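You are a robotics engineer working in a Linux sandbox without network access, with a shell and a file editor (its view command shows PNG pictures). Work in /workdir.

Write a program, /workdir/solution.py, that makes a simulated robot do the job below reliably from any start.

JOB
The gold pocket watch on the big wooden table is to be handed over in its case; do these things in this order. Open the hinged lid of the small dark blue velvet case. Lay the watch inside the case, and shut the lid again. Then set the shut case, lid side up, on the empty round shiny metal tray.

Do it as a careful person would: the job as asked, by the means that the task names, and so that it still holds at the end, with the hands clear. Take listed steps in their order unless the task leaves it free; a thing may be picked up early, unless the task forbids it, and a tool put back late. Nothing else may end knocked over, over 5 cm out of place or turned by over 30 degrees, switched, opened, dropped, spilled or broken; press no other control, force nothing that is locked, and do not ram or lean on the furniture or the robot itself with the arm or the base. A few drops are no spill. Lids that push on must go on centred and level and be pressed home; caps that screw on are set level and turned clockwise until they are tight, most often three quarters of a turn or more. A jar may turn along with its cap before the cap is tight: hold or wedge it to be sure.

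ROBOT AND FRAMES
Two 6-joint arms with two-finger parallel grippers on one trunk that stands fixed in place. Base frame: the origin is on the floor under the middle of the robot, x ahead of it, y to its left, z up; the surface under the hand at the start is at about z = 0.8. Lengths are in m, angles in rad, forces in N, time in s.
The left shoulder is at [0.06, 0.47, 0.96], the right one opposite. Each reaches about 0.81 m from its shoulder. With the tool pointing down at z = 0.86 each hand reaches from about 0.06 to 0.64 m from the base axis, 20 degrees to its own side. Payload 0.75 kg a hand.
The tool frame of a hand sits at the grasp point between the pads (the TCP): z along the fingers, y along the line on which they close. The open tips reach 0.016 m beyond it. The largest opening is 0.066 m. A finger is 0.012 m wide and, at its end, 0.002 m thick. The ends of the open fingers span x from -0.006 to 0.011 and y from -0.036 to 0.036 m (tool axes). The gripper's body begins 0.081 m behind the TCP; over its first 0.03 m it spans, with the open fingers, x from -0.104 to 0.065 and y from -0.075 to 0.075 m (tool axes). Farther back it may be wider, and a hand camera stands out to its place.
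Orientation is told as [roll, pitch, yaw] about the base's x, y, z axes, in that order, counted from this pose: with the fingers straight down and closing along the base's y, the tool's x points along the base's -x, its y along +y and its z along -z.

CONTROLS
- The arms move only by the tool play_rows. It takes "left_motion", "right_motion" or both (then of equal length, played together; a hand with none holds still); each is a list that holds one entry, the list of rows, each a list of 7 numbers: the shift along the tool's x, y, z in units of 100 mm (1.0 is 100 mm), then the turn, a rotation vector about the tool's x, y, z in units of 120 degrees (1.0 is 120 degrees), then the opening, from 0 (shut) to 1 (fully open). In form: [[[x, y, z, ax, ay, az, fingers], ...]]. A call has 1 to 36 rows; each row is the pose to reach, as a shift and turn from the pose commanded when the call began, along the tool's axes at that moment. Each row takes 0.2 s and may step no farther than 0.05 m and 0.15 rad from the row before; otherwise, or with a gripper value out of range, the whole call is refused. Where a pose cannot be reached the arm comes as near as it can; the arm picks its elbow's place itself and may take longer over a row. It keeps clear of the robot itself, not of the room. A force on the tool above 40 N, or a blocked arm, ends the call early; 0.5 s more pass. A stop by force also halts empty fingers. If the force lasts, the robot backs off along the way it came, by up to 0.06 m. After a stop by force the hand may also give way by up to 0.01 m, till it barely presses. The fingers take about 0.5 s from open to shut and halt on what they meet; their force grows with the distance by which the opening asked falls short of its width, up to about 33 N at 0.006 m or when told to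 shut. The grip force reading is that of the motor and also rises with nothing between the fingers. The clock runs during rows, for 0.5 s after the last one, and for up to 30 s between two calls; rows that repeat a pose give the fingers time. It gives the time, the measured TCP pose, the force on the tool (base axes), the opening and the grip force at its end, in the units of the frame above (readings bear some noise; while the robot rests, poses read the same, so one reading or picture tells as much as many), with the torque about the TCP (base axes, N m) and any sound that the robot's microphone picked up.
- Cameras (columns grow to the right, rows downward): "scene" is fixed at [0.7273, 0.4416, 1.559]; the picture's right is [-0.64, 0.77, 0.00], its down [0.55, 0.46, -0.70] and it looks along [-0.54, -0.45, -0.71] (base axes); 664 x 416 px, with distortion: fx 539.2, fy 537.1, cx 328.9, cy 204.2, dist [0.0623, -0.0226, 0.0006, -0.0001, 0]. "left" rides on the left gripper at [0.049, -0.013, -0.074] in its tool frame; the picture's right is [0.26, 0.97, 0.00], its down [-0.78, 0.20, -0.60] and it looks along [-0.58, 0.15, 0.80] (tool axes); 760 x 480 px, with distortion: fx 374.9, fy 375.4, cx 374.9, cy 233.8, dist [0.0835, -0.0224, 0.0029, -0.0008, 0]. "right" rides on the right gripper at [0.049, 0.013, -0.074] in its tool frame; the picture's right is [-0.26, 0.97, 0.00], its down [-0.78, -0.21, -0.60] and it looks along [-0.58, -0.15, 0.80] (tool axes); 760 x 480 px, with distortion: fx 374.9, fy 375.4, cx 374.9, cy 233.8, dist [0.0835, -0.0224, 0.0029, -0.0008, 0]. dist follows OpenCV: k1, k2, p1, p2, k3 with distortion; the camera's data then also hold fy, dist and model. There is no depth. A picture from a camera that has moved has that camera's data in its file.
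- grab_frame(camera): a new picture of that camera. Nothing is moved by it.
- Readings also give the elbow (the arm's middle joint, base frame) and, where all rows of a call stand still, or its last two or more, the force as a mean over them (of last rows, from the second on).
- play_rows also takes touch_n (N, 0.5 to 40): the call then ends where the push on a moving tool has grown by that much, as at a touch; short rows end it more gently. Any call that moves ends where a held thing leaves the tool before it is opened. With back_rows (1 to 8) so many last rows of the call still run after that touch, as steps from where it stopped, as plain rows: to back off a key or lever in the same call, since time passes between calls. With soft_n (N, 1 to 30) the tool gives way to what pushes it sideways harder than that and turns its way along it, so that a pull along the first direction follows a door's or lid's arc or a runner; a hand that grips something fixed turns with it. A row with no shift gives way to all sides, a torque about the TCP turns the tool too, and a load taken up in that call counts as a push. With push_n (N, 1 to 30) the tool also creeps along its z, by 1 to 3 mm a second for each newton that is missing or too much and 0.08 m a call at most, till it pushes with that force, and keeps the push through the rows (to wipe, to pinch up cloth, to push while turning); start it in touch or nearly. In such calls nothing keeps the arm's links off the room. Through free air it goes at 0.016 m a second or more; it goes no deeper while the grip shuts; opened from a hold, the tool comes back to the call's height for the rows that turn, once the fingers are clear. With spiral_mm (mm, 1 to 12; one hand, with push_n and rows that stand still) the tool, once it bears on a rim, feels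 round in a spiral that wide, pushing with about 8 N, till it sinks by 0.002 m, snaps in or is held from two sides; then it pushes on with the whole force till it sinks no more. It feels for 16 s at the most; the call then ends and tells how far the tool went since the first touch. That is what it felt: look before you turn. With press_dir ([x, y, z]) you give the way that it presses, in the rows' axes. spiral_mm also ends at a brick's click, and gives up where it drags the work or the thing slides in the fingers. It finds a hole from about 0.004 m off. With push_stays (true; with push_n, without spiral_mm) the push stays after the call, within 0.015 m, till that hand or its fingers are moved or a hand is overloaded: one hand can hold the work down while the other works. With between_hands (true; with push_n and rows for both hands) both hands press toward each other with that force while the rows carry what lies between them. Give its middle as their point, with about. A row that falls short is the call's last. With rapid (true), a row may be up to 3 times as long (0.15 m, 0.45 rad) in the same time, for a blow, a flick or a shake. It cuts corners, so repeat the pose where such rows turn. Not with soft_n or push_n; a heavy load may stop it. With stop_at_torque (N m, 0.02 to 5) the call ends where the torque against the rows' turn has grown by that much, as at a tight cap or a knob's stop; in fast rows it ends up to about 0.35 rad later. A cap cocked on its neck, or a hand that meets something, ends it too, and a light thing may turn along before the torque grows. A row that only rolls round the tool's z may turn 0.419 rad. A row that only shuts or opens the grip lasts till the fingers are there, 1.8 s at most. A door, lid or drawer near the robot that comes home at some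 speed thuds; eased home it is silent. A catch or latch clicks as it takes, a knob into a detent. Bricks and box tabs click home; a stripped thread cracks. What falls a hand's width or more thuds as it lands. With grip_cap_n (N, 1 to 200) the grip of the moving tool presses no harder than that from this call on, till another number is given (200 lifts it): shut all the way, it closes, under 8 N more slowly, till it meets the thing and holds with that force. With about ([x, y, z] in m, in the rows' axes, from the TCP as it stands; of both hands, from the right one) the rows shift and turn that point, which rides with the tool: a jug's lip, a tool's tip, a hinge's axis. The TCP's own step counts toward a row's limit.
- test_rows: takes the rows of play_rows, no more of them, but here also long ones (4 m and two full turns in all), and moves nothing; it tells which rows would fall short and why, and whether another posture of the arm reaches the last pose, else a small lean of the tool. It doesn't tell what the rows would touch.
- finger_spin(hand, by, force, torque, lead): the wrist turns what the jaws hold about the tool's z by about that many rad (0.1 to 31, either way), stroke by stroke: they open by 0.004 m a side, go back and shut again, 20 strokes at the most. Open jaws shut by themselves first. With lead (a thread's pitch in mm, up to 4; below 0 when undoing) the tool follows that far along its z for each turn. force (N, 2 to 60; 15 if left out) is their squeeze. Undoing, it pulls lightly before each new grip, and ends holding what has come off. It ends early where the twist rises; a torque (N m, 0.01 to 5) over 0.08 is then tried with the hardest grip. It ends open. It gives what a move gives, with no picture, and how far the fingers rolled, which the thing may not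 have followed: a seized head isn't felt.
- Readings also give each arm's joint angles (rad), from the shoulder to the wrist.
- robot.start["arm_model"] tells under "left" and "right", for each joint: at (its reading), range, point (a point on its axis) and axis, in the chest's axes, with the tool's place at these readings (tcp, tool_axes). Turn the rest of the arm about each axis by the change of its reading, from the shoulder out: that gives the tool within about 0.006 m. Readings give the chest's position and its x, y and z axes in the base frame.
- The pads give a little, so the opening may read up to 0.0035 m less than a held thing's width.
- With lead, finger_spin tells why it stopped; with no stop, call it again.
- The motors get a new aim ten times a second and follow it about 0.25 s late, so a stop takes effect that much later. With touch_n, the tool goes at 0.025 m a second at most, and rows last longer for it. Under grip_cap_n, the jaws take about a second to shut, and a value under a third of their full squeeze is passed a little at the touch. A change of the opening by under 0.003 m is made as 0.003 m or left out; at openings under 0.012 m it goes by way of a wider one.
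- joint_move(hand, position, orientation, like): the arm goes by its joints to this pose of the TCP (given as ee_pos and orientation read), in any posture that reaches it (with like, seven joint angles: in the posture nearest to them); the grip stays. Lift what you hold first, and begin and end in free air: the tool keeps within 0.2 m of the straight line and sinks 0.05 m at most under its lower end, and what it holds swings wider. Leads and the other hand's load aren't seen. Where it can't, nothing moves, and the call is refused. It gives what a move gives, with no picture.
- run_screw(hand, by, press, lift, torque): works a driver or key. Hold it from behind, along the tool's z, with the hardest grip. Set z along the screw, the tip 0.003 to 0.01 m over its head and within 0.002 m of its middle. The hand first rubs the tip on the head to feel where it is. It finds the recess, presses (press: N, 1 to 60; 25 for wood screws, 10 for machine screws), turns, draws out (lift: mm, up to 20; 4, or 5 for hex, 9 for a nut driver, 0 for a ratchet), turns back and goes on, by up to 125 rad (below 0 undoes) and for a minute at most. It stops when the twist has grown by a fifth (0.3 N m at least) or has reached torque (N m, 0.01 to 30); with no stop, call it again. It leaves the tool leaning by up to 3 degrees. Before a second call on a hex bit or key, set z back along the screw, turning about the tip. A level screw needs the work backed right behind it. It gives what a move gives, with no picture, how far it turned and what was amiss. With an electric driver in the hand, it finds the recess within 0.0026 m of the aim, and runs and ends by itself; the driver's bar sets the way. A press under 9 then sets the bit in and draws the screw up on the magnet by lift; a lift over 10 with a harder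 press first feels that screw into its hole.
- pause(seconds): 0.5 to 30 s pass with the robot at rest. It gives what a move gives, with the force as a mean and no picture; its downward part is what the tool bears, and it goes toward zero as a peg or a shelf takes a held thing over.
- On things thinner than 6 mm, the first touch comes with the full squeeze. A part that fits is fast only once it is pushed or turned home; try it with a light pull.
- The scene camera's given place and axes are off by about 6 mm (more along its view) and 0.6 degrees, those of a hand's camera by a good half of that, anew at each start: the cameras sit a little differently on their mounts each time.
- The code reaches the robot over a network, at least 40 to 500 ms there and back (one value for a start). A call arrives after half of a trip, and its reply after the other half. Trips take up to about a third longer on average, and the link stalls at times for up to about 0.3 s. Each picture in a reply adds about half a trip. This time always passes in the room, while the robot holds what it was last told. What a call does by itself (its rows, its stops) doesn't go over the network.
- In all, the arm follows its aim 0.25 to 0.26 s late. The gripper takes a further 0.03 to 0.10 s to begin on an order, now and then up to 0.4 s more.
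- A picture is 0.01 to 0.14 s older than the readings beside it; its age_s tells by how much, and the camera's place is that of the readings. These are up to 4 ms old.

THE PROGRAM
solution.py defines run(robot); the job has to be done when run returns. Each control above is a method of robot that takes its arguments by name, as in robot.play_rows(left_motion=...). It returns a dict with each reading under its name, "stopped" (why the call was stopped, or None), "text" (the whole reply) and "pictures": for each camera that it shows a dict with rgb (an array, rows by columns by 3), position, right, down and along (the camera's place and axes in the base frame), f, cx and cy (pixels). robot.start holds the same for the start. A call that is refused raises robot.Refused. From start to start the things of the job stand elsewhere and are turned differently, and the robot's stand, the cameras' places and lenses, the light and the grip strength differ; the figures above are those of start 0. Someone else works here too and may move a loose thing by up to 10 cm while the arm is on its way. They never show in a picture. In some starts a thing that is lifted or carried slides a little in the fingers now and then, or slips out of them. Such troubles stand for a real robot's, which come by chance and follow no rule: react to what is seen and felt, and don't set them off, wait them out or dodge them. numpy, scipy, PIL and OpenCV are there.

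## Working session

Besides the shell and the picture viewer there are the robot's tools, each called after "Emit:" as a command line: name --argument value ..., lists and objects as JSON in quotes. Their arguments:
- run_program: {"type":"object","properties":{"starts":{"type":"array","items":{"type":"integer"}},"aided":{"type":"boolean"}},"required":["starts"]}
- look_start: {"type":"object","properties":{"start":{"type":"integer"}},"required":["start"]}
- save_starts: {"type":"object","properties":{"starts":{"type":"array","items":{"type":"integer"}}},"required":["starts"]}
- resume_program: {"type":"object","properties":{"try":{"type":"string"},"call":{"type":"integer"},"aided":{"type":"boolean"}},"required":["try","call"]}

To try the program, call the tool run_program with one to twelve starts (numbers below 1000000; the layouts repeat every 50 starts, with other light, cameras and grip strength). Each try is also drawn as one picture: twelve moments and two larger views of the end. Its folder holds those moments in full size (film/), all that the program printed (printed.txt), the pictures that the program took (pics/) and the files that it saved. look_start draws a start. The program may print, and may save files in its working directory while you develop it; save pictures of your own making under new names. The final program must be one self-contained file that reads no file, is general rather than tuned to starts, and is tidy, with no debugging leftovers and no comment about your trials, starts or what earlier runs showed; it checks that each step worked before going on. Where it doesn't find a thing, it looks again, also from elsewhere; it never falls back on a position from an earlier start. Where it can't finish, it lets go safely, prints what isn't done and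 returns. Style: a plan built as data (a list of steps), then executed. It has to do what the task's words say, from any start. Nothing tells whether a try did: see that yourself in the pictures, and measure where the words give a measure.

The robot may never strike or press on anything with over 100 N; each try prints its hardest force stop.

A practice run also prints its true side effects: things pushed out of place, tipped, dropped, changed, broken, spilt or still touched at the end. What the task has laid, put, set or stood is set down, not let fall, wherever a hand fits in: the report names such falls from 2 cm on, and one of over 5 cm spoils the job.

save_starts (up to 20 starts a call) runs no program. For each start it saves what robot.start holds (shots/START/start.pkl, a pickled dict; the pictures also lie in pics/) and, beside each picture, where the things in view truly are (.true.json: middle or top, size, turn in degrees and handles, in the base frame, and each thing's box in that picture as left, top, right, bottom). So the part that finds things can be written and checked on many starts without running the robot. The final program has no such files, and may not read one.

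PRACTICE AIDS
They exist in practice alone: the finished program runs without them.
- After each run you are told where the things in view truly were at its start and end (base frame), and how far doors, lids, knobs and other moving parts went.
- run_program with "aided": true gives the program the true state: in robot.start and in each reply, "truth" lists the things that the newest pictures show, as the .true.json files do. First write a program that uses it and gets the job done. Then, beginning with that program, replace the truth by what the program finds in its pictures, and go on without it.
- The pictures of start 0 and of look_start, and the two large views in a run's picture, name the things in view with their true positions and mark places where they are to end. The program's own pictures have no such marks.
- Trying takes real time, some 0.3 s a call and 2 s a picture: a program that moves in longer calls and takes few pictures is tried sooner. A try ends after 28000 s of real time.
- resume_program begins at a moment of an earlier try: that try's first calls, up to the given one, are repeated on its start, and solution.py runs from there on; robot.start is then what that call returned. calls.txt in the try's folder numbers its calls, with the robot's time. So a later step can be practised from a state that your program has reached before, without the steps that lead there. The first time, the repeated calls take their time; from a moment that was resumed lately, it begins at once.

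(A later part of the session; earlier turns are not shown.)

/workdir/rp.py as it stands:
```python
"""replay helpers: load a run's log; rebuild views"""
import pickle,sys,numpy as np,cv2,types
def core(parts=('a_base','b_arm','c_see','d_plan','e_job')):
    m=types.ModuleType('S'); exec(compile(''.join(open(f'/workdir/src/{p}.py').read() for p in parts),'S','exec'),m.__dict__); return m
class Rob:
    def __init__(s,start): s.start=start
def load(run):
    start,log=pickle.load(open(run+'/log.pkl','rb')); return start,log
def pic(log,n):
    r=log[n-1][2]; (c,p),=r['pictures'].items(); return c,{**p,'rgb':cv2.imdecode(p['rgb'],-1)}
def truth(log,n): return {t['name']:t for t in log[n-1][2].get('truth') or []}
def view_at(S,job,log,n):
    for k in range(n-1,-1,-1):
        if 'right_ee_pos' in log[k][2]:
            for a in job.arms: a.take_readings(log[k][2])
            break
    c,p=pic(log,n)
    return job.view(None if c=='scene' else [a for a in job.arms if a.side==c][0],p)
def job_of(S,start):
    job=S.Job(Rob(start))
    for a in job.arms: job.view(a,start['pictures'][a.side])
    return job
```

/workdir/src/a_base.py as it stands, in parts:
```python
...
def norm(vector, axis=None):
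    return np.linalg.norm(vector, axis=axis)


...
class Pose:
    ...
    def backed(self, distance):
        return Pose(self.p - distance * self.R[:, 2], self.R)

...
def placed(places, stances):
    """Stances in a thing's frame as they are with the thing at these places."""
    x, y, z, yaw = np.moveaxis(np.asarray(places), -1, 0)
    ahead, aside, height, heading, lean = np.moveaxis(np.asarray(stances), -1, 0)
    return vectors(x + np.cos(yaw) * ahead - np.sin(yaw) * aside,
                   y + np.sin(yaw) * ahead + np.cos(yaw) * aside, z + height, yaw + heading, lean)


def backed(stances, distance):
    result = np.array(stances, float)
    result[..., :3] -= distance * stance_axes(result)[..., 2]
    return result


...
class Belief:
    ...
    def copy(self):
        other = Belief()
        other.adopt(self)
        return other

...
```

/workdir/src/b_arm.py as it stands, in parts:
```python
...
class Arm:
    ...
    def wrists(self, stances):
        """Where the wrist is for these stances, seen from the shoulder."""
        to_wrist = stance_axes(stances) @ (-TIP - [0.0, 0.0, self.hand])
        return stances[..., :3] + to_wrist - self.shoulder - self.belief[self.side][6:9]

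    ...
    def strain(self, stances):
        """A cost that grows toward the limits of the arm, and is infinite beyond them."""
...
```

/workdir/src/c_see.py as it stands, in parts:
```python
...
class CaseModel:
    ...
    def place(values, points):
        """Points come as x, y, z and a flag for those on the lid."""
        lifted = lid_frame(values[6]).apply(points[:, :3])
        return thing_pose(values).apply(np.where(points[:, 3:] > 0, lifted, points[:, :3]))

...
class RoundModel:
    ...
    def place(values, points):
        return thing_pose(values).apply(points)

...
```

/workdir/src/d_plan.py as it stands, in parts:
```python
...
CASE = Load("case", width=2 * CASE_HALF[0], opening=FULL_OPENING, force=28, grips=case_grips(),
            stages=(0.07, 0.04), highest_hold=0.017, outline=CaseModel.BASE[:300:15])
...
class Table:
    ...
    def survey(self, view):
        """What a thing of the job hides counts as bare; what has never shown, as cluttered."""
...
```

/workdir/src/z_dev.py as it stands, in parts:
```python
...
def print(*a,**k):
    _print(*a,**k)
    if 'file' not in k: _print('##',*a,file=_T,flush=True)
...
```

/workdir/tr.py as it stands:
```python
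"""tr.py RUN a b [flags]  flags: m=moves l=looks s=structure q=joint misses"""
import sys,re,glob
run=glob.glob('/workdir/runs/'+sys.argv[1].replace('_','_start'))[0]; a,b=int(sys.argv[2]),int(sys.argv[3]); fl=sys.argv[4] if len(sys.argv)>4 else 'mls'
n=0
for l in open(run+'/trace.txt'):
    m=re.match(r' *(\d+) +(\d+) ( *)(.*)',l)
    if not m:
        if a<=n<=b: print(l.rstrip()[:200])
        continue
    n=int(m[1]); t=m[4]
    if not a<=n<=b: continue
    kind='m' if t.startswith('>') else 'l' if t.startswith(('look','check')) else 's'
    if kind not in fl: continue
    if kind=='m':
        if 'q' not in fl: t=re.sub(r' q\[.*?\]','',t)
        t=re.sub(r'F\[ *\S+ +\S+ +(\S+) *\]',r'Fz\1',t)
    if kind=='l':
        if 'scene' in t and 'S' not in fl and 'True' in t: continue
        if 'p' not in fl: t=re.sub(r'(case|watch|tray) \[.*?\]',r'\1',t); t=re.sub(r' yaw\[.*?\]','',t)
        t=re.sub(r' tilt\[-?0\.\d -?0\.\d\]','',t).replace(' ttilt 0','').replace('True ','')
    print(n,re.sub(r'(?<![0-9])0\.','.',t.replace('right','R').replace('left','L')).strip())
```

Emit:
run_program --starts '[6000,6004,6006,6007,6011,6022,6025,6027,6029,6031,6034,6036]' --aided false

```text
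start 6000: the program ran to its end; ended at 253 s after 160 calls; force stops 0; side effects: none; picture: runs/026_start6000/film.png
truly, at the start (base frame, m): jewel case lid middle [0.387, -0.225, 0.829], turned to -0.0 degrees (shut 0.0, open 100.0); pocket watch middle [0.274, 0.072, 0.806], turned -106.0 degrees; jewel case inside top [0.387, -0.225, 0.806], turned 86.0 degrees; velvet jewel case middle [0.387, -0.225, 0.811], turned 86.0 degrees; tarnished salver middle [0.353, 0.26, 0.808], turned -48.0 degrees; napkin ring middle [0.32, -0.35, 0.813], turned 90.0 degrees; leather coaster middle [0.575, -0.26, 0.803], turned 90.0 degrees; leather coaster middle [0.575, -0.16, 0.803], turned 90.0 degrees; leather coaster middle [0.575, -0.36, 0.803], turned 90.0 degrees; walnut middle [0.594, 0.041, 0.82], turned -45.0 degrees; walnut middle [0.594, 0.0, 0.82], turned 50.0 degrees; juice glass middle [0.6, 0.18, 0.843], turned 90.0 degrees; walnut middle [0.63, 0.062, 0.82], turned -78.0 degrees; walnut middle [0.63, -0.021, 0.82], turned 102.0 degrees; nut dish middle [0.63, 0.02, 0.81], turned 90.0 degrees; candle lighter middle [0.565, -0.57, 0.81], turned -90.0 degrees
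truly, at the end (base frame, m): jewel case lid middle [0.353, 0.259, 0.833], turned to -0.0 degrees (shut 0.0, open 100.0); jewel case inside top [0.353, 0.259, 0.81], turned 90.0 degrees; velvet jewel case middle [0.353, 0.259, 0.815], turned 90.0 degrees; tarnished salver middle [0.353, 0.26, 0.808], turned -48.0 degrees; napkin ring middle [0.32, -0.35, 0.813], turned 90.0 degrees; lighter trigger middle [0.565, -0.542, 0.823], slid to -0.0 (shut 0.0, open 0.005); candle lighter middle [0.565, -0.57, 0.81], turned -90.0 degrees; leather coaster middle [0.575, -0.36, 0.803], turned 90.0 degrees; leather coaster middle [0.575, -0.26, 0.803], turned 90.0 degrees
truly, parts that move: jewel case lid turns from 0 (shut) to 100 (open) degrees: -0 at the start, -0 to 95.4 on the way, -0 at the end; lighter trigger slides from 0 (shut) to 5 (open) mm: -0 at the start, -0 to -0 on the way, -0 at the end
Done: the watch is in its shut case on the tray.
calls 160 t 253 real 641 near (1, '')

start 6004: the program ran to its end; ended at 304 s after 183 calls; force stops 0; side effects: none; picture: runs/026_start6004/film.png
truly, at the start (base frame, m): jewel case lid middle [0.431, -0.229, 0.829], turned to -0.0 degrees (shut 0.0, open 100.0); pocket watch middle [0.31, -0.044, 0.806], turned -58.0 degrees; jewel case inside top [0.431, -0.229, 0.806], turned 114.0 degrees; velvet jewel case middle [0.431, -0.229, 0.811], turned 114.0 degrees; tarnished salver middle [0.37, 0.25, 0.808], turned 39.0 degrees; napkin ring middle [0.37, -0.4, 0.813], turned 90.0 degrees; leather coaster middle [0.625, -0.31, 0.803], turned 90.0 degrees; leather coaster middle [0.625, -0.21, 0.803], turned 90.0 degrees; leather coaster middle [0.625, -0.41, 0.803], turned 90.0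 degrees; walnut middle [0.644, -0.051, 0.82], turned 50.0 degrees; candle lighter middle [0.615, -0.62, 0.81], turned -90.0 degrees; walnut middle [0.644, -0.009, 0.82], turned -45.0 degrees; walnut middle [0.68, -0.072, 0.82], turned 102.0 degrees; juice glass middle [0.65, 0.13, 0.843], turned 90.0 degrees
truly, at the end (base frame, m): jewel case lid middle [0.373, 0.249, 0.833], turned to -0.0 degrees (shut 0.0, open 100.0); jewel case inside top [0.373, 0.249, 0.81], turned -149.0 degrees; velvet jewel case middle [0.373, 0.249, 0.815], turned -149.0 degrees; tarnished salver middle [0.37, 0.25, 0.808], turned 39.0 degrees; napkin ring middle [0.37, -0.4, 0.813], turned 90.0 degrees; lighter trigger middle [0.615, -0.592, 0.823], slid to -0.0 (shut 0.0, open 0.005); candle lighter middle [0.615, -0.62, 0.81], turned -90.0 degrees; leather coaster middle [0.625, -0.41, 0.803], turned 90.0 degrees
truly, parts that move: jewel case lid turns from 0 (shut) to 100 (open) degrees: -0 at the start, -0 to 97.9 on the way, -0 at the end; lighter trigger slides from 0 (shut) to 5 (open) mm: -0 at the start, -0 to -0 on the way, -0 at the end
Done: the watch is in its shut case on the tray.
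calls 183 t 303 real 754 near (1, '')

start 6006: the program ran to its end; ended at 203 s after 137 calls; force stops 0; side effects: none; picture: runs/026_start6006/film.png
truly, at the start (base frame, m): jewel case lid middle [0.292, -0.18, 0.829], turned to -0.0 degrees (shut 0.0, open 100.0); pocket watch middle [0.463, -0.074, 0.806], turned -96.0 degrees; jewel case inside top [0.292, -0.18, 0.806], turned -71.0 degrees; velvet jewel case middle [0.292, -0.18, 0.811], turned -71.0 degrees; tarnished salver middle [0.313, 0.252, 0.808], turned 166.0 degrees; walnut middle [0.594, -0.009, 0.82], turned -45.0 degrees; walnut middle [0.594, -0.051, 0.82], turned 50.0 degrees; juice glass middle [0.6, 0.13, 0.843], turned 90.0 degrees; napkin ring middle [0.32, -0.4, 0.813], turned 90.0 degrees; walnut middle [0.63, 0.012, 0.82], turned -78.0 degrees; nut dish middle [0.63, -0.03, 0.81], turned 90.0 degrees; walnut middle [0.63, -0.072, 0.82], turned 102.0 degrees; walnut middle [0.666, -0.009, 0.82], turned -130.0 degrees; walnut middle [0.666, -0.051, 0.82], turned 135.0 degrees; leather coaster middle [0.575, -0.21, 0.803], turned 90.0 degrees; leather coaster middle [0.575, -0.31, 0.803], turned 90.0 degrees
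truly, at the end (base frame, m): jewel case lid middle [0.309, 0.252, 0.833], turned to -0.0 degrees (shut 0.0, open 100.0); jewel case inside top [0.309, 0.252, 0.81], turned -105.0 degrees; velvet jewel case middle [0.309, 0.252, 0.815], turned -105.0 degrees; tarnished salver middle [0.313, 0.252, 0.808], turned 166.0 degrees; napkin ring middle [0.32, -0.4, 0.813], turned 90.0 degrees; lighter trigger middle [0.565, -0.592, 0.823], slid to -0.0 (shut 0.0, open 0.005); candle lighter middle [0.565, -0.62, 0.81], turned -90.0 degrees; leather coaster middle [0.575, -0.41, 0.803], turned 90.0 degrees; orange half middle [0.596, 0.33, 0.826], turned 90.0 degrees; leather coaster middle [0.575, -0.31, 0.803], turned 90.0 degrees; water jug middle [0.64, 0.67, 0.905], turned -70.0 degrees
truly, parts that move: jewel case lid turns from 0 (shut) to 100 (open) degrees: -0 at the start, -0 to 99.3 on the way, -0 at the end; lighter trigger slides from 0 (shut) to 5 (open) mm: -0 at the start, -0 to -0 on the way, -0 at the end
Done: the watch is in its shut case on the tray.
calls 137 t 203 real 537 near (1, '')

start 6007: the program ran to its end; ended at 219 s after 139 calls; force stops 0; side effects: none; picture: runs/026_start6007/film.png
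truly, at the start (base frame, m): jewel case lid middle [0.313, -0.156, 0.829], turned to -0.0 degrees (shut 0.0, open 100.0); pocket watch middle [0.277, -0.036, 0.806], turned -115.0 degrees; jewel case inside top [0.313, -0.156, 0.806], turned -120.0 degrees; velvet jewel case middle [0.313, -0.156, 0.811], turned -120.0 degrees; tarnished salver middle [0.364, 0.151, 0.808], turned -36.0 degrees; walnut middle [0.594, 0.0, 0.82], turned 50.0 degrees; walnut middle [0.594, 0.041, 0.82], turned -45.0 degrees; napkin ring middle [0.32, -0.35, 0.813], turned 90.0 degrees; walnut middle [0.63, -0.021, 0.82], turned 102.0 degrees; walnut middle [0.63, 0.062, 0.82], turned -78.0 degrees; nut dish middle [0.63, 0.02, 0.81], turned 90.0 degrees; juice glass middle [0.6, 0.18, 0.843], turned 90.0 degrees; leather coaster middle [0.575, -0.16, 0.803], turned 90.0 degrees; walnut middle [0.666, 0.041, 0.82], turned -130.0 degrees; walnut middle [0.666, 0.0, 0.82], turned 135.0 degrees; leather coaster middle [0.575, -0.26, 0.803], turned 90.0 degrees
truly, at the end (base frame, m): jewel case lid middle [0.364, 0.146, 0.833], turned to -0.0 degrees (shut 0.0, open 100.0); jewel case inside top [0.364, 0.146, 0.81], turned -90.0 degrees; velvet jewel case middle [0.364, 0.146, 0.815], turned -90.0 degrees; tarnished salver middle [0.364, 0.151, 0.808], turned -36.0 degrees; napkin ring middle [0.32, -0.35, 0.813], turned 90.0 degrees; lighter trigger middle [0.565, -0.542, 0.823], slid to -0.0 (shut 0.0, open 0.005); candle lighter middle [0.565, -0.57, 0.81], turned -90.0 degrees; orange half middle [0.595, 0.38, 0.826], turned 90.0 degrees; leather coaster middle [0.575, -0.36, 0.803], turned 90.0 degrees; leather coaster middle [0.575, -0.26, 0.803], turned 90.0 degrees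; side plate middle [0.63, 0.36, 0.81], turned 90.0 degrees; orange half middle [0.63, 0.32, 0.826], turned 90.0 degrees
truly, parts that move: jewel case lid turns from 0 (shut) to 100 (open) degrees: -0 at the start, -0 to 97.9 on the way, -0 at the end; lighter trigger slides from 0 (shut) to 5 (open) mm: -0 at the start, -0 to -0 on the way, -0 at the end
Done: the watch is in its shut case on the tray.
calls 139 t 219 real 549 near (1, '')

start 6011: the program ran to its end; ended at 298 s after 188 calls; force stops 0; side effects: none; picture: runs/026_start6011/film.png
truly, at the start (base frame, m): jewel case lid middle [0.316, -0.131, 0.829], turned to -0.0 degrees (shut 0.0, open 100.0); pocket watch middle [0.286, -0.014, 0.806], turned -149.0 degrees; jewel case inside top [0.316, -0.131, 0.806], turned 135.0 degrees; velvet jewel case middle [0.316, -0.131, 0.811], turned 135.0 degrees; tarnished salver middle [0.355, 0.252, 0.808], turned 109.0 degrees; juice glass middle [0.6, 0.13, 0.843], turned 90.0 degrees; walnut middle [0.594, -0.009, 0.82], turned -45.0 degrees; walnut middle [0.594, -0.051, 0.82], turned 50.0 degrees; walnut middle [0.63, 0.012, 0.82], turned -78.0 degrees; napkin ring middle [0.32, -0.4, 0.813], turned 90.0 degrees; nut dish middle [0.63, -0.03, 0.81], turned 90.0 degrees; walnut middle [0.63, -0.072, 0.82], turned 102.0 degrees; walnut middle [0.666, -0.009, 0.82], turned -130.0 degrees; walnut middle [0.666, -0.051, 0.82], turned 135.0 degrees; orange half middle [0.63, 0.27, 0.826], turned 90.0 degrees; orange half middle [0.596, 0.33, 0.826], turned 90.0 degrees
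truly, at the end (base frame, m): jewel case lid middle [0.357, 0.25, 0.833], turned to -0.0 degrees (shut 0.0, open 100.0); jewel case inside top [0.357, 0.25, 0.81], turned -165.0 degrees; velvet jewel case middle [0.357, 0.25, 0.815], turned -165.0 degrees; tarnished salver middle [0.355, 0.252, 0.808], turned 109.0 degrees; napkin ring middle [0.32, -0.4, 0.813], turned 90.0 degrees; lighter trigger middle [0.565, -0.592, 0.823], slid to -0.0 (shut 0.0, open 0.005); candle lighter middle [0.565, -0.62, 0.81], turned -90.0 degrees; leather coaster middle [0.575, -0.41, 0.803], turned 90.0 degrees; orange half middle [0.596, 0.33, 0.826], turned 90.0 degrees; leather coaster middle [0.575, -0.31, 0.803], turned 90.0 degrees; water jug middle [0.64, 0.67, 0.905], turned -70.0 degrees
truly, parts that move: jewel case lid turns from 0 (shut) to 100 (open) degrees: -0 at the start, -0 to 97.2 on the way, -0 at the end; lighter trigger slides from 0 (shut) to 5 (open) mm: -0 at the start, -0 to -0 on the way, -0 at the end
Done: the watch is in its shut case on the tray.
calls 188 t 298 real 771 near (1, '')

start 6022: the program ran to its end; ended at 169 s after 117 calls; force stops 0; side effects: none; picture: runs/026_start6022/film.png
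truly, at the start (base frame, m): jewel case lid middle [0.29, -0.117, 0.829], turned to -0.0 degrees (shut 0.0, open 100.0); pocket watch middle [0.313, -0.028, 0.806], turned 173.0 degrees; jewel case inside top [0.29, -0.117, 0.806], turned -173.0 degrees; velvet jewel case middle [0.29, -0.117, 0.811], turned -173.0 degrees; tarnished salver middle [0.343, 0.185, 0.808], turned -159.0 degrees; walnut middle [0.594, -0.009, 0.82], turned -45.0 degrees; juice glass middle [0.6, 0.13, 0.843], turned 90.0 degrees; walnut middle [0.594, -0.05, 0.82], turned 50.0 degrees; walnut middle [0.63, 0.012, 0.82], turned -78.0 degrees; nut dish middle [0.63, -0.03, 0.81], turned 90.0 degrees; walnut middle [0.63, -0.071, 0.82], turned 102.0 degrees; napkin ring middle [0.32, -0.4, 0.813], turned 90.0 degrees; walnut middle [0.666, -0.009, 0.82], turned -130.0 degrees; walnut middle [0.666, -0.05, 0.82], turned 135.0 degrees; leather coaster middle [0.575, -0.21, 0.803], turned 90.0 degrees; orange half middle [0.63, 0.27, 0.826], turned 90.0 degrees
truly, at the end (base frame, m): jewel case lid middle [0.342, 0.174, 0.833], turned to -0.0 degrees (shut 0.0, open 100.0); pocket watch middle [0.343, 0.175, 0.816], turned -180.0 degrees; jewel case inside top [0.342, 0.173, 0.81], turned -120.0 degrees; velvet jewel case middle [0.342, 0.173, 0.815], turned -120.0 degrees; tarnished salver middle [0.343, 0.185, 0.808], turned -159.0 degrees; napkin ring middle [0.32, -0.4, 0.813], turned 90.0 degrees; lighter trigger middle [0.565, -0.592, 0.823], slid to -0.0 (shut 0.0, open 0.005); candle lighter middle [0.565, -0.62, 0.81], turned -90.0 degrees; leather coaster middle [0.575, -0.41, 0.803], turned 90.0 degrees; leather coaster middle [0.575, -0.31, 0.803], turned 90.0 degrees
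truly, parts that move: jewel case lid turns from 0 (shut) to 100 (open) degrees: -0 at the start, -0 to 97.4 on the way, -0 at the end; lighter trigger slides from 0 (shut) to 5 (open) mm: -0 at the start, -0 to -0 on the way, -0 at the end
Done: the watch is in its shut case on the tray.
calls 117 t 169 real 432 near (1, '')

start 6025: the program ran to its end; ended at 212 s after 152 calls; force stops 0; side effects: none; picture: runs/026_start6025/film.png
truly, at the start (base frame, m): jewel case lid middle [0.411, -0.302, 0.829], turned to -0.0 degrees (shut 0.0, open 100.0); pocket watch middle [0.419, -0.028, 0.806], turned -84.0 degrees; jewel case inside top [0.411, -0.302, 0.806], turned 74.0 degrees; velvet jewel case middle [0.411, -0.302, 0.811], turned 74.0 degrees; tarnished salver middle [0.381, 0.236, 0.808], turned 61.0 degrees; napkin ring middle [0.32, -0.45, 0.813], turned 90.0 degrees; walnut middle [0.594, -0.059, 0.82], turned -45.0 degrees; juice glass middle [0.6, 0.08, 0.843], turned 90.0 degrees; walnut middle [0.594, -0.101, 0.82], turned 50.0 degrees; walnut middle [0.63, -0.038, 0.82], turned -78.0 degrees; nut dish middle [0.63, -0.08, 0.81], turned 90.0 degrees; walnut middle [0.63, -0.122, 0.82], turned 102.0 degrees; walnut middle [0.666, -0.059, 0.82], turned -130.0 degrees; walnut middle [0.666, -0.101, 0.82], turned 135.0 degrees; orange half middle [0.63, 0.22, 0.826], turned 90.0 degrees; leather coaster middle [0.575, -0.36, 0.803], turned 90.0 degrees
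truly, at the end (base frame, m): jewel case lid middle [0.382, 0.235, 0.833], turned to -0.0 degrees (shut 0.0, open 100.0); jewel case inside top [0.382, 0.235, 0.81], turned 89.0 degrees; velvet jewel case middle [0.382, 0.235, 0.815], turned 89.0 degrees; tarnished salver middle [0.381, 0.236, 0.808], turned 61.0 degrees; napkin ring middle [0.32, -0.45, 0.813], turned 90.0 degrees; leather coaster middle [0.575, -0.46, 0.803], turned 90.0 degrees; leather coaster middle [0.575, -0.36, 0.803], turned 90.0 degrees; lighter trigger middle [0.565, -0.642, 0.823], slid to -0.0 (shut 0.0, open 0.005); candle lighter middle [0.565, -0.67, 0.81], turned -90.0 degrees; orange half middle [0.596, 0.28, 0.826], turned 90.0 degrees; leather coaster middle [0.575, -0.26, 0.803], turned 90.0 degrees
truly, parts that move: jewel case lid turns from 0 (shut) to 100 (open) degrees: -0 at the start, -0 to 96.7 on the way, -0 at the end; lighter trigger slides from 0 (shut) to 5 (open) mm: -0 at the start, -0 to -0 on the way, -0 at the end
open the lid: the case is not as it was
Done: the watch is in its shut case on the tray.
calls 152 t 212 real 564 near (1, '')

start 6027: the program ran to its end; ended at 290 s after 201 calls; force stops 0; side effects: none; picture: runs/026_start6027/film.png
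truly, at the start (base frame, m): jewel case lid middle [0.473, -0.211, 0.829], turned to -0.0 degrees (shut 0.0, open 100.0); pocket watch middle [0.458, 0.037, 0.806], turned 122.0 degrees; jewel case inside top [0.473, -0.211, 0.806], turned -18.0 degrees; velvet jewel case middle [0.473, -0.211, 0.811], turned -18.0 degrees; tarnished salver middle [0.366, 0.307, 0.808], turned 160.0 degrees; napkin ring middle [0.32, -0.35, 0.813], turned 90.0 degrees; leather coaster middle [0.575, -0.26, 0.803], turned 90.0 degrees; leather coaster middle [0.575, -0.16, 0.803], turned 90.0 degrees; leather coaster middle [0.575, -0.36, 0.803], turned 90.0 degrees; walnut middle [0.594, 0.041, 0.82], turned -45.0 degrees; walnut middle [0.594, 0.0, 0.82], turned 50.0 degrees; juice glass middle [0.6, 0.18, 0.843], turned 90.0 degrees; walnut middle [0.63, -0.021, 0.82], turned 102.0 degrees; walnut middle [0.63, 0.062, 0.82], turned -78.0 degrees; candle lighter middle [0.565, -0.57, 0.81], turned -90.0 degrees; lighter trigger middle [0.565, -0.542, 0.823], slid to -0.0 (shut 0.0, open 0.005)
truly, at the end (base frame, m): jewel case lid middle [0.368, 0.308, 0.833], turned to -0.0 degrees (shut 0.0, open 100.0); jewel case inside top [0.368, 0.308, 0.81], turned -59.0 degrees; velvet jewel case middle [0.368, 0.308, 0.815], turned -59.0 degrees; tarnished salver middle [0.366, 0.307, 0.808], turned 160.0 degrees; napkin ring middle [0.32, -0.35, 0.813], turned 90.0 degrees; lighter trigger middle [0.565, -0.542, 0.823], slid to -0.0 (shut 0.0, open 0.005); candle lighter middle [0.565, -0.57, 0.81], turned -90.0 degrees; orange half middle [0.595, 0.38, 0.826], turned 90.0 degrees; leather coaster middle [0.575, -0.36, 0.803], turned 90.0 degrees; leather coaster middle [0.575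, -0.26, 0.803], turned 90.0 degrees; side plate middle [0.63, 0.36, 0.81], turned 90.0 degrees; orange half middle [0.63, 0.32, 0.826], turned 90.0 degrees
truly, parts that move: jewel case lid turns from 0 (shut) to 100 (open) degrees: -0 at the start, -0 to 97.1 on the way, -0 at the end; lighter trigger slides from 0 (shut) to 5 (open) mm: -0 at the start, -0 to -0 on the way, -0 at the end
open the lid: the right arm was stopped: stopped in row 8 (right hand): the held thing left the tool; the commanded pose is now the measured one
open the lid: the right arm was stopped: stopped in row 8 (right hand): the held thing left the tool; the commanded pose is now the measured one
set the case on the tray: the left arm was stopped: stopped in row 9 (left hand): the held thing left the tool; the commanded pose is now the measured one
Done: the watch is in its shut case on the tray.
calls 201 t 290 real 711 near (1, '')

start 6029: the program ran to its end; ended at 20 s after 18 calls; force stops 0; side effects: none; picture: runs/026_start6029/film.png
truly, at the start (base frame, m): jewel case lid middle [0.53, -0.128, 0.829], turned to -0.0 degrees (shut 0.0, open 100.0); pocket watch middle [0.362, -0.128, 0.806], turned -80.0 degrees; jewel case inside top [0.53, -0.128, 0.806], turned -56.0 degrees; velvet jewel case middle [0.53, -0.128, 0.811], turned -56.0 degrees; tarnished salver middle [0.397, 0.243, 0.808], turned 35.0 degrees; napkin ring middle [0.37, -0.4, 0.813], turned 90.0 degrees; leather coaster middle [0.625, -0.31, 0.803], turned 90.0 degrees; leather coaster middle [0.625, -0.21, 0.803], turned 90.0 degrees; leather coaster middle [0.625, -0.41, 0.803], turned 90.0 degrees; walnut middle [0.644, -0.051, 0.82], turned 50.0 degrees; walnut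 middle [0.644, -0.009, 0.82], turned -45.0 degrees; juice glass middle [0.65, 0.13, 0.843], turned 90.0 degrees; walnut middle [0.68, -0.072, 0.82], turned 102.0 degrees
truly, at the end (base frame, m): jewel case lid middle [0.53, -0.128, 0.829], turned to -0.0 degrees (shut 0.0, open 100.0); pocket watch middle [0.362, -0.128, 0.806], turned -80.0 degrees; jewel case inside top [0.53, -0.128, 0.806], turned -56.0 degrees; velvet jewel case middle [0.53, -0.128, 0.811], turned -56.0 degrees; tarnished salver middle [0.397, 0.243, 0.808], turned 35.0 degrees; napkin ring middle [0.37, -0.4, 0.813], turned 90.0 degrees; lighter trigger middle [0.615, -0.592, 0.823], slid to -0.0 (shut 0.0, open 0.005); candle lighter middle [0.615, -0.62, 0.81], turned -90.0 degrees; leather coaster middle [0.625, -0.41, 0.803], turned 90.0 degrees
truly, parts that move: jewel case lid turns from 0 (shut) to 100 (open) degrees: -0 at the start, -0 to -0 on the way, -0 at the end; lighter trigger slides from 0 (shut) to 5 (open) mm: -0 at the start, -0 to -0 on the way, -0 at the end
open the lid: the lid is out of reach
open the lid: the lid is out of reach
open the lid: the lid is out of reach
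open the lid: the lid is out of reach
open the lid: the lid is out of reach
open the lid: the lid is out of reach
open the lid: the lid is out of reach
open the lid: the lid is out of reach
open the lid: the lid is out of reach
open the lid: the lid is out of reach
open the lid: the lid is out of reach
open the lid: the lid is out of reach
Not done: open the lid; lay the watch in the case; shut the lid; set the case on the tray; take the hands away
calls 18 t 10 real 49 near (1, '')

start 6031: the program ran to its end; ended at 237 s after 175 calls; force stops 0; side effects: none; picture: runs/026_start6031/film.png
truly, at the start (base frame, m): jewel case lid middle [0.48, -0.229, 0.829], turned to -0.0 degrees (shut 0.0, open 100.0); pocket watch middle [0.328, 0.011, 0.806], turned -56.0 degrees; jewel case inside top [0.48, -0.229, 0.806], turned -58.0 degrees; velvet jewel case middle [0.48, -0.229, 0.811], turned -58.0 degrees; tarnished salver middle [0.318, 0.216, 0.808], turned -109.0 degrees; napkin ring middle [0.32, -0.35, 0.813], turned 90.0 degrees; walnut middle [0.594, 0.041, 0.82], turned -45.0 degrees; walnut middle [0.594, -0.001, 0.82], turned 50.0 degrees; juice glass middle [0.6, 0.18, 0.843], turned 90.0 degrees; leather coaster middle [0.575, -0.26, 0.803], turned 90.0 degrees; leather coaster middle [0.575, -0.16, 0.803], turned 90.0 degrees; walnut middle [0.63, 0.062, 0.82], turned -78.0 degrees; leather coaster middle [0.575, -0.36, 0.803], turned 90.0 degrees; nut dish middle [0.63, 0.02, 0.81], turned 90.0 degrees; walnut middle [0.63, -0.022, 0.82], turned 102.0 degrees; walnut middle [0.666, 0.041, 0.82], turned -130.0 degrees
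truly, at the end (base frame, m): jewel case lid middle [0.321, 0.22, 0.833], turned to -0.0 degrees (shut 0.0, open 100.0); jewel case inside top [0.321, 0.22, 0.81], turned 30.0 degrees; velvet jewel case middle [0.321, 0.22, 0.815], turned 30.0 degrees; tarnished salver middle [0.318, 0.216, 0.808], turned -109.0 degrees; napkin ring middle [0.32, -0.35, 0.813], turned 90.0 degrees; lighter trigger middle [0.565, -0.542, 0.823], slid to -0.0 (shut 0.0, open 0.005); candle lighter middle [0.565, -0.57, 0.81], turned -90.0 degrees; leather coaster middle [0.575, -0.36, 0.803], turned 90.0 degrees; leather coaster middle [0.575, -0.26, 0.803], turned 90.0 degrees
truly, parts that move: jewel case lid turns from 0 (shut) to 100 (open) degrees: -0 at the start, -0 to 99.2 on the way, -0 at the end; lighter trigger slides from 0 (shut) to 5 (open) mm: -0 at the start, -0 to -0 on the way, -0 at the end
open the lid: the case is not as it was
Done: the watch is in its shut case on the tray.
calls 175 t 237 real 620 near (1, '')

start 6034: the program ran to its end; ended at 231 s after 142 calls; force stops 0; side effects: none; picture: runs/026_start6034/film.png
truly, at the start (base frame, m): jewel case lid middle [0.444, -0.273, 0.829], turned to -0.0 degrees (shut 0.0, open 100.0); pocket watch middle [0.439, -0.16, 0.806], turned 170.0 degrees; jewel case inside top [0.444, -0.273, 0.806], turned -43.0 degrees; velvet jewel case middle [0.444, -0.273, 0.811], turned -43.0 degrees; tarnished salver middle [0.384, 0.042, 0.808], turned 145.0 degrees; napkin ring middle [0.37, -0.4, 0.813], turned 90.0 degrees; leather coaster middle [0.625, -0.41, 0.803], turned 90.0 degrees; leather coaster middle [0.625, -0.31, 0.803], turned 90.0 degrees; candle lighter middle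 [0.615, -0.62, 0.81], turned -90.0 degrees; lighter trigger middle [0.615, -0.592, 0.823], slid to -0.0 (shut 0.0, open 0.005); walnut middle [0.644, -0.009, 0.82], turned -45.0 degrees; walnut middle [0.644, -0.051, 0.82], turned 50.0 degrees; leather coaster middle [0.625, -0.21, 0.803], turned 90.0 degrees; juice glass middle [0.65, 0.13, 0.843], turned 90.0 degrees; walnut middle [0.68, 0.012, 0.82], turned -78.0 degrees; walnut middle [0.68, -0.072, 0.82], turned 102.0 degrees
truly, at the end (base frame, m): jewel case lid middle [0.384, 0.04, 0.833], turned to -0.0 degrees (shut 0.0, open 100.0); jewel case inside top [0.384, 0.04, 0.81], turned 45.0 degrees; velvet jewel case middle [0.384, 0.04, 0.815], turned 45.0 degrees; tarnished salver middle [0.384, 0.042, 0.808], turned 145.0 degrees; napkin ring middle [0.37, -0.4, 0.813], turned 90.0 degrees; lighter trigger middle [0.615, -0.592, 0.823], slid to -0.0 (shut 0.0, open 0.005); candle lighter middle [0.615, -0.62, 0.81], turned -90.0 degrees; leather coaster middle [0.625, -0.41, 0.803], turned 90.0 degrees
truly, parts that move: jewel case lid turns from 0 (shut) to 100 (open) degrees: -0 at the start, -0 to 96.8 on the way, -0 at the end; lighter trigger slides from 0 (shut) to 5 (open) mm: -0 at the start, -0 to -0 on the way, -0 at the end
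Done: the watch is in its shut case on the tray.
calls 142 t 231 real 547 near (1, '')

start 6036: the program ran to its end; ended at 234 s after 141 calls; force stops 0; side effects: none; picture: runs/026_start6036/film.png
truly, at the start (base frame, m): jewel case lid middle [0.339, -0.165, 0.829], turned to -0.0 degrees (shut 0.0, open 100.0); pocket watch middle [0.418, 0.036, 0.806], turned 38.0 degrees; jewel case inside top [0.339, -0.165, 0.806], turned -146.0 degrees; velvet jewel case middle [0.339, -0.165, 0.811], turned -146.0 degrees; tarnished salver middle [0.346, 0.307, 0.808], turned -132.0 degrees; napkin ring middle [0.32, -0.35, 0.813], turned 90.0 degrees; walnut middle [0.594, 0.041, 0.82], turned -45.0 degrees; juice glass middle [0.6, 0.18, 0.843], turned 90.0 degrees; walnut middle [0.594, -0.001, 0.82], turned 50.0 degrees; walnut middle [0.63, 0.062, 0.82], turned -78.0 degrees; nut dish middle [0.63, 0.02, 0.81], turned 90.0 degrees; walnut middle [0.63, -0.022, 0.82], turned 102.0 degrees; leather coaster middle [0.575, -0.16, 0.803], turned 90.0 degrees; leather coaster middle [0.575, -0.26, 0.803], turned 90.0 degrees; walnut middle [0.666, 0.041, 0.82], turned -130.0 degrees; walnut middle [0.666, -0.001, 0.82], turned 135.0 degrees
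truly, at the end (base frame, m): jewel case lid middle [0.346, 0.307, 0.833], turned to -0.0 degrees (shut 0.0, open 100.0); jewel case inside top [0.346, 0.307, 0.81], turned -105.0 degrees; velvet jewel case middle [0.346, 0.307, 0.815], turned -105.0 degrees; tarnished salver middle [0.346, 0.307, 0.808], turned -132.0 degrees; napkin ring middle [0.32, -0.35, 0.813], turned 90.0 degrees; lighter trigger middle [0.565, -0.542, 0.823], slid to -0.0 (shut 0.0, open 0.005); candle lighter middle [0.565, -0.57, 0.81], turned -90.0 degrees; leather coaster middle [0.575, -0.36, 0.803], turned 90.0 degrees; orange half middle [0.596, 0.38, 0.826], turned 90.0 degrees; leather coaster middle [0.575, -0.26, 0.803], turned 90.0 degrees; side plate middle [0.63, 0.36, 0.81], turned 90.0 degrees; orange half middle [0.63, 0.32, 0.826], turned 90.0 degrees
truly, parts that move: jewel case lid turns from 0 (shut) to 100 (open) degrees: -0 at the start, -0 to 95.2 on the way, -0 at the end; lighter trigger slides from 0 (shut) to 5 (open) mm: -0 at the start, -0 to -0 on the way, -0 at the end
Done: the watch is in its shut case on the tray.
calls 141 t 234 real 555 near (1, '')
```

```bash
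cd /workdir && python3 tr.py 026_6029 1 9 lsmSp | cut -c1-170; cat > r1.py <<'E'
import rp,pickle,numpy as np,sys
np.set_printoptions(precision=3,suppress=True,linewidth=180)
S=rp.core(); run='runs/026_start6029'; start,log=rp.load(run); job=rp.job_of(S,start)
p=pickle.load(open(run+'/priors.pkl','rb'))[-1]
v=rp.view_at(S,job,log,p[0]); job.belief.mean,job.belief.cov=p[3].copy(),p[4].copy(); job.found|=p[5]; job.table.survey(v)
pl=job.belief.place('case'); print(pl,'shoulder',job.arms[0].shoulder,job.arms[0].upper_arm+job.arms[0].forearm,job.arms[0].hand)
a=job.arms[0]; st=S.placed(pl,S.CASE.grips)
for g,s in zip(S.CASE.grips,st): print(g[:3],np.degrees(g[3:]).round(),'reach',S.norm(a.wrists(s)).round(3),S.norm(a.wrists(S.backed(s,.045))).round(3),a.strain(s))
print('lid reach',S.norm(a.wrists(S.placed(pl,S.LID_STANCES)),axis=1))
E
python3 r1.py
```

```text
3 look scene .98/1.00/.2 .98/1.00/.2 .55/1.00/.2 .80/1.00/1.6 case [536.2 -120.4 800.0] yaw[-146.3] lid[-.0]
3 look scene .88/1.00/.2 watch [369.8 -120.0 800.0] yaw[13.8]
3 look scene 1.00/1.00/.1 tray [405.9 249.6 800.0] yaw[-.1]
4 > R [284.9 -469.9 1046.6][-180.0 1.5] miss[-.3 .1 -.0] Fz7.4
5 > L [285.6 470.1 1047.3][180.0 1.4] miss[.4 .1 .7] Fz8.1
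6 look scene .96/1.00/.3 .96/1.00/.2 .96/1.00/.4 .58/1.00/1.1 .65/1.00/.3 case [536.3 -120.6 800.0] yaw[-146.4] lid[-.0]
6 look scene .88/1.00/.2 watch [369.7 -120.2 800.0] yaw[11.8]
6 look scene 1.00/1.00/.1 tray [406.0 249.4 800.0] yaw[-.1]
7 look scene .96/1.00/.1 case [536.5 -120.5 800.0] yaw[-146.4] lid[-.0]
7 look scene .88/1.00/.0 .88/1.00/.0 .88/1.00/.0 watch [369.7 -120.2 800.0] yaw[13.5]
7 look scene 1.00/1.00/.1 tray [406.0 249.3 800.0] yaw[-.4]
7 find_tab
7 move case cost inf  (.2s)
7 swing_lid
## open the lid: the lid is out of reach
7 recover
8 look scene .98/1.00/.1 case [536.3 -120.7 800.0] yaw[-146.4] lid[-.0]
8 look scene .88/1.00/.0 .88/1.00/.0 .88/1.00/.0 watch [369.5 -120.4 800.0] yaw[11.7]
8 look scene 1.00/1.00/.0 tray [405.9 249.2 800.0] yaw[-.4]
8 find_tab
8 move case cost inf  (.1s)
8 swing_lid
## open the lid: the lid is out of reach
8 recover
9 look scene .96/1.00/.1 case [536.2 -120.8 800.0] yaw[-146.4] lid[-.0]
9 look scene .88/1.00/.0 .88/1.00/.0 .88/1.00/.0 watch [369.4 -120.5 800.0] yaw[11.4]
9 look scene 1.00/1.00/.0 tray [405.9 249.0 800.0] yaw[-.5]
9 find_tab
9 move case cost inf  (.1s)
9 swing_lid
## open the lid: the lid is out of reach
9 recover
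[ 0.535 -0.122  0.8    3.728] shoulder [ 0.06 -0.47  0.96] 0.6059019239624557 0.1997211556145217
[ 0.    -0.024  0.005] [-90.   0.] reach 0.594 0.6 4.761123276363638
[ 0.    -0.021  0.005] [90. -0.] reach 0.594 0.6 4.797073726404491
[ 0.    -0.019  0.006] [-90.  12.] reach 0.598 0.605 inf
[ 0.    -0.017  0.006] [ 90. -12.] reach 0.598 0.606 inf
[ 0.    -0.017  0.007] [-90.  24.] reach 0.604 0.613 inf
[ 0.    -0.017  0.007] [ 90. -24.] reach 0.605 0.614 inf
[ 0.    -0.017  0.008] [-90.  36.] reach 0.613 0.623 inf
[0.    0.024 0.005] [90.  0.] reach 0.592 0.598 4.3878221508573265
[0.    0.021 0.005] [-90.  -0.] reach 0.592 0.598 4.384582749459161
[0.    0.019 0.006] [90. 12.] reach 0.593 0.599 4.5149089055849725
[0.    0.017 0.006] [-90. -12.] reach 0.593 0.599 4.524365788599032
[0.    0.017 0.007] [90. 24.] reach 0.595 0.602 inf
[0.    0.017 0.007] [-90. -24.] reach 0.596 0.603 inf
[0.    0.017 0.008] [90. 36.] reach 0.6 0.608 inf
lid reach [0.457 0.447 0.662 0.678 0.49  0.483 0.717 0.733]
```

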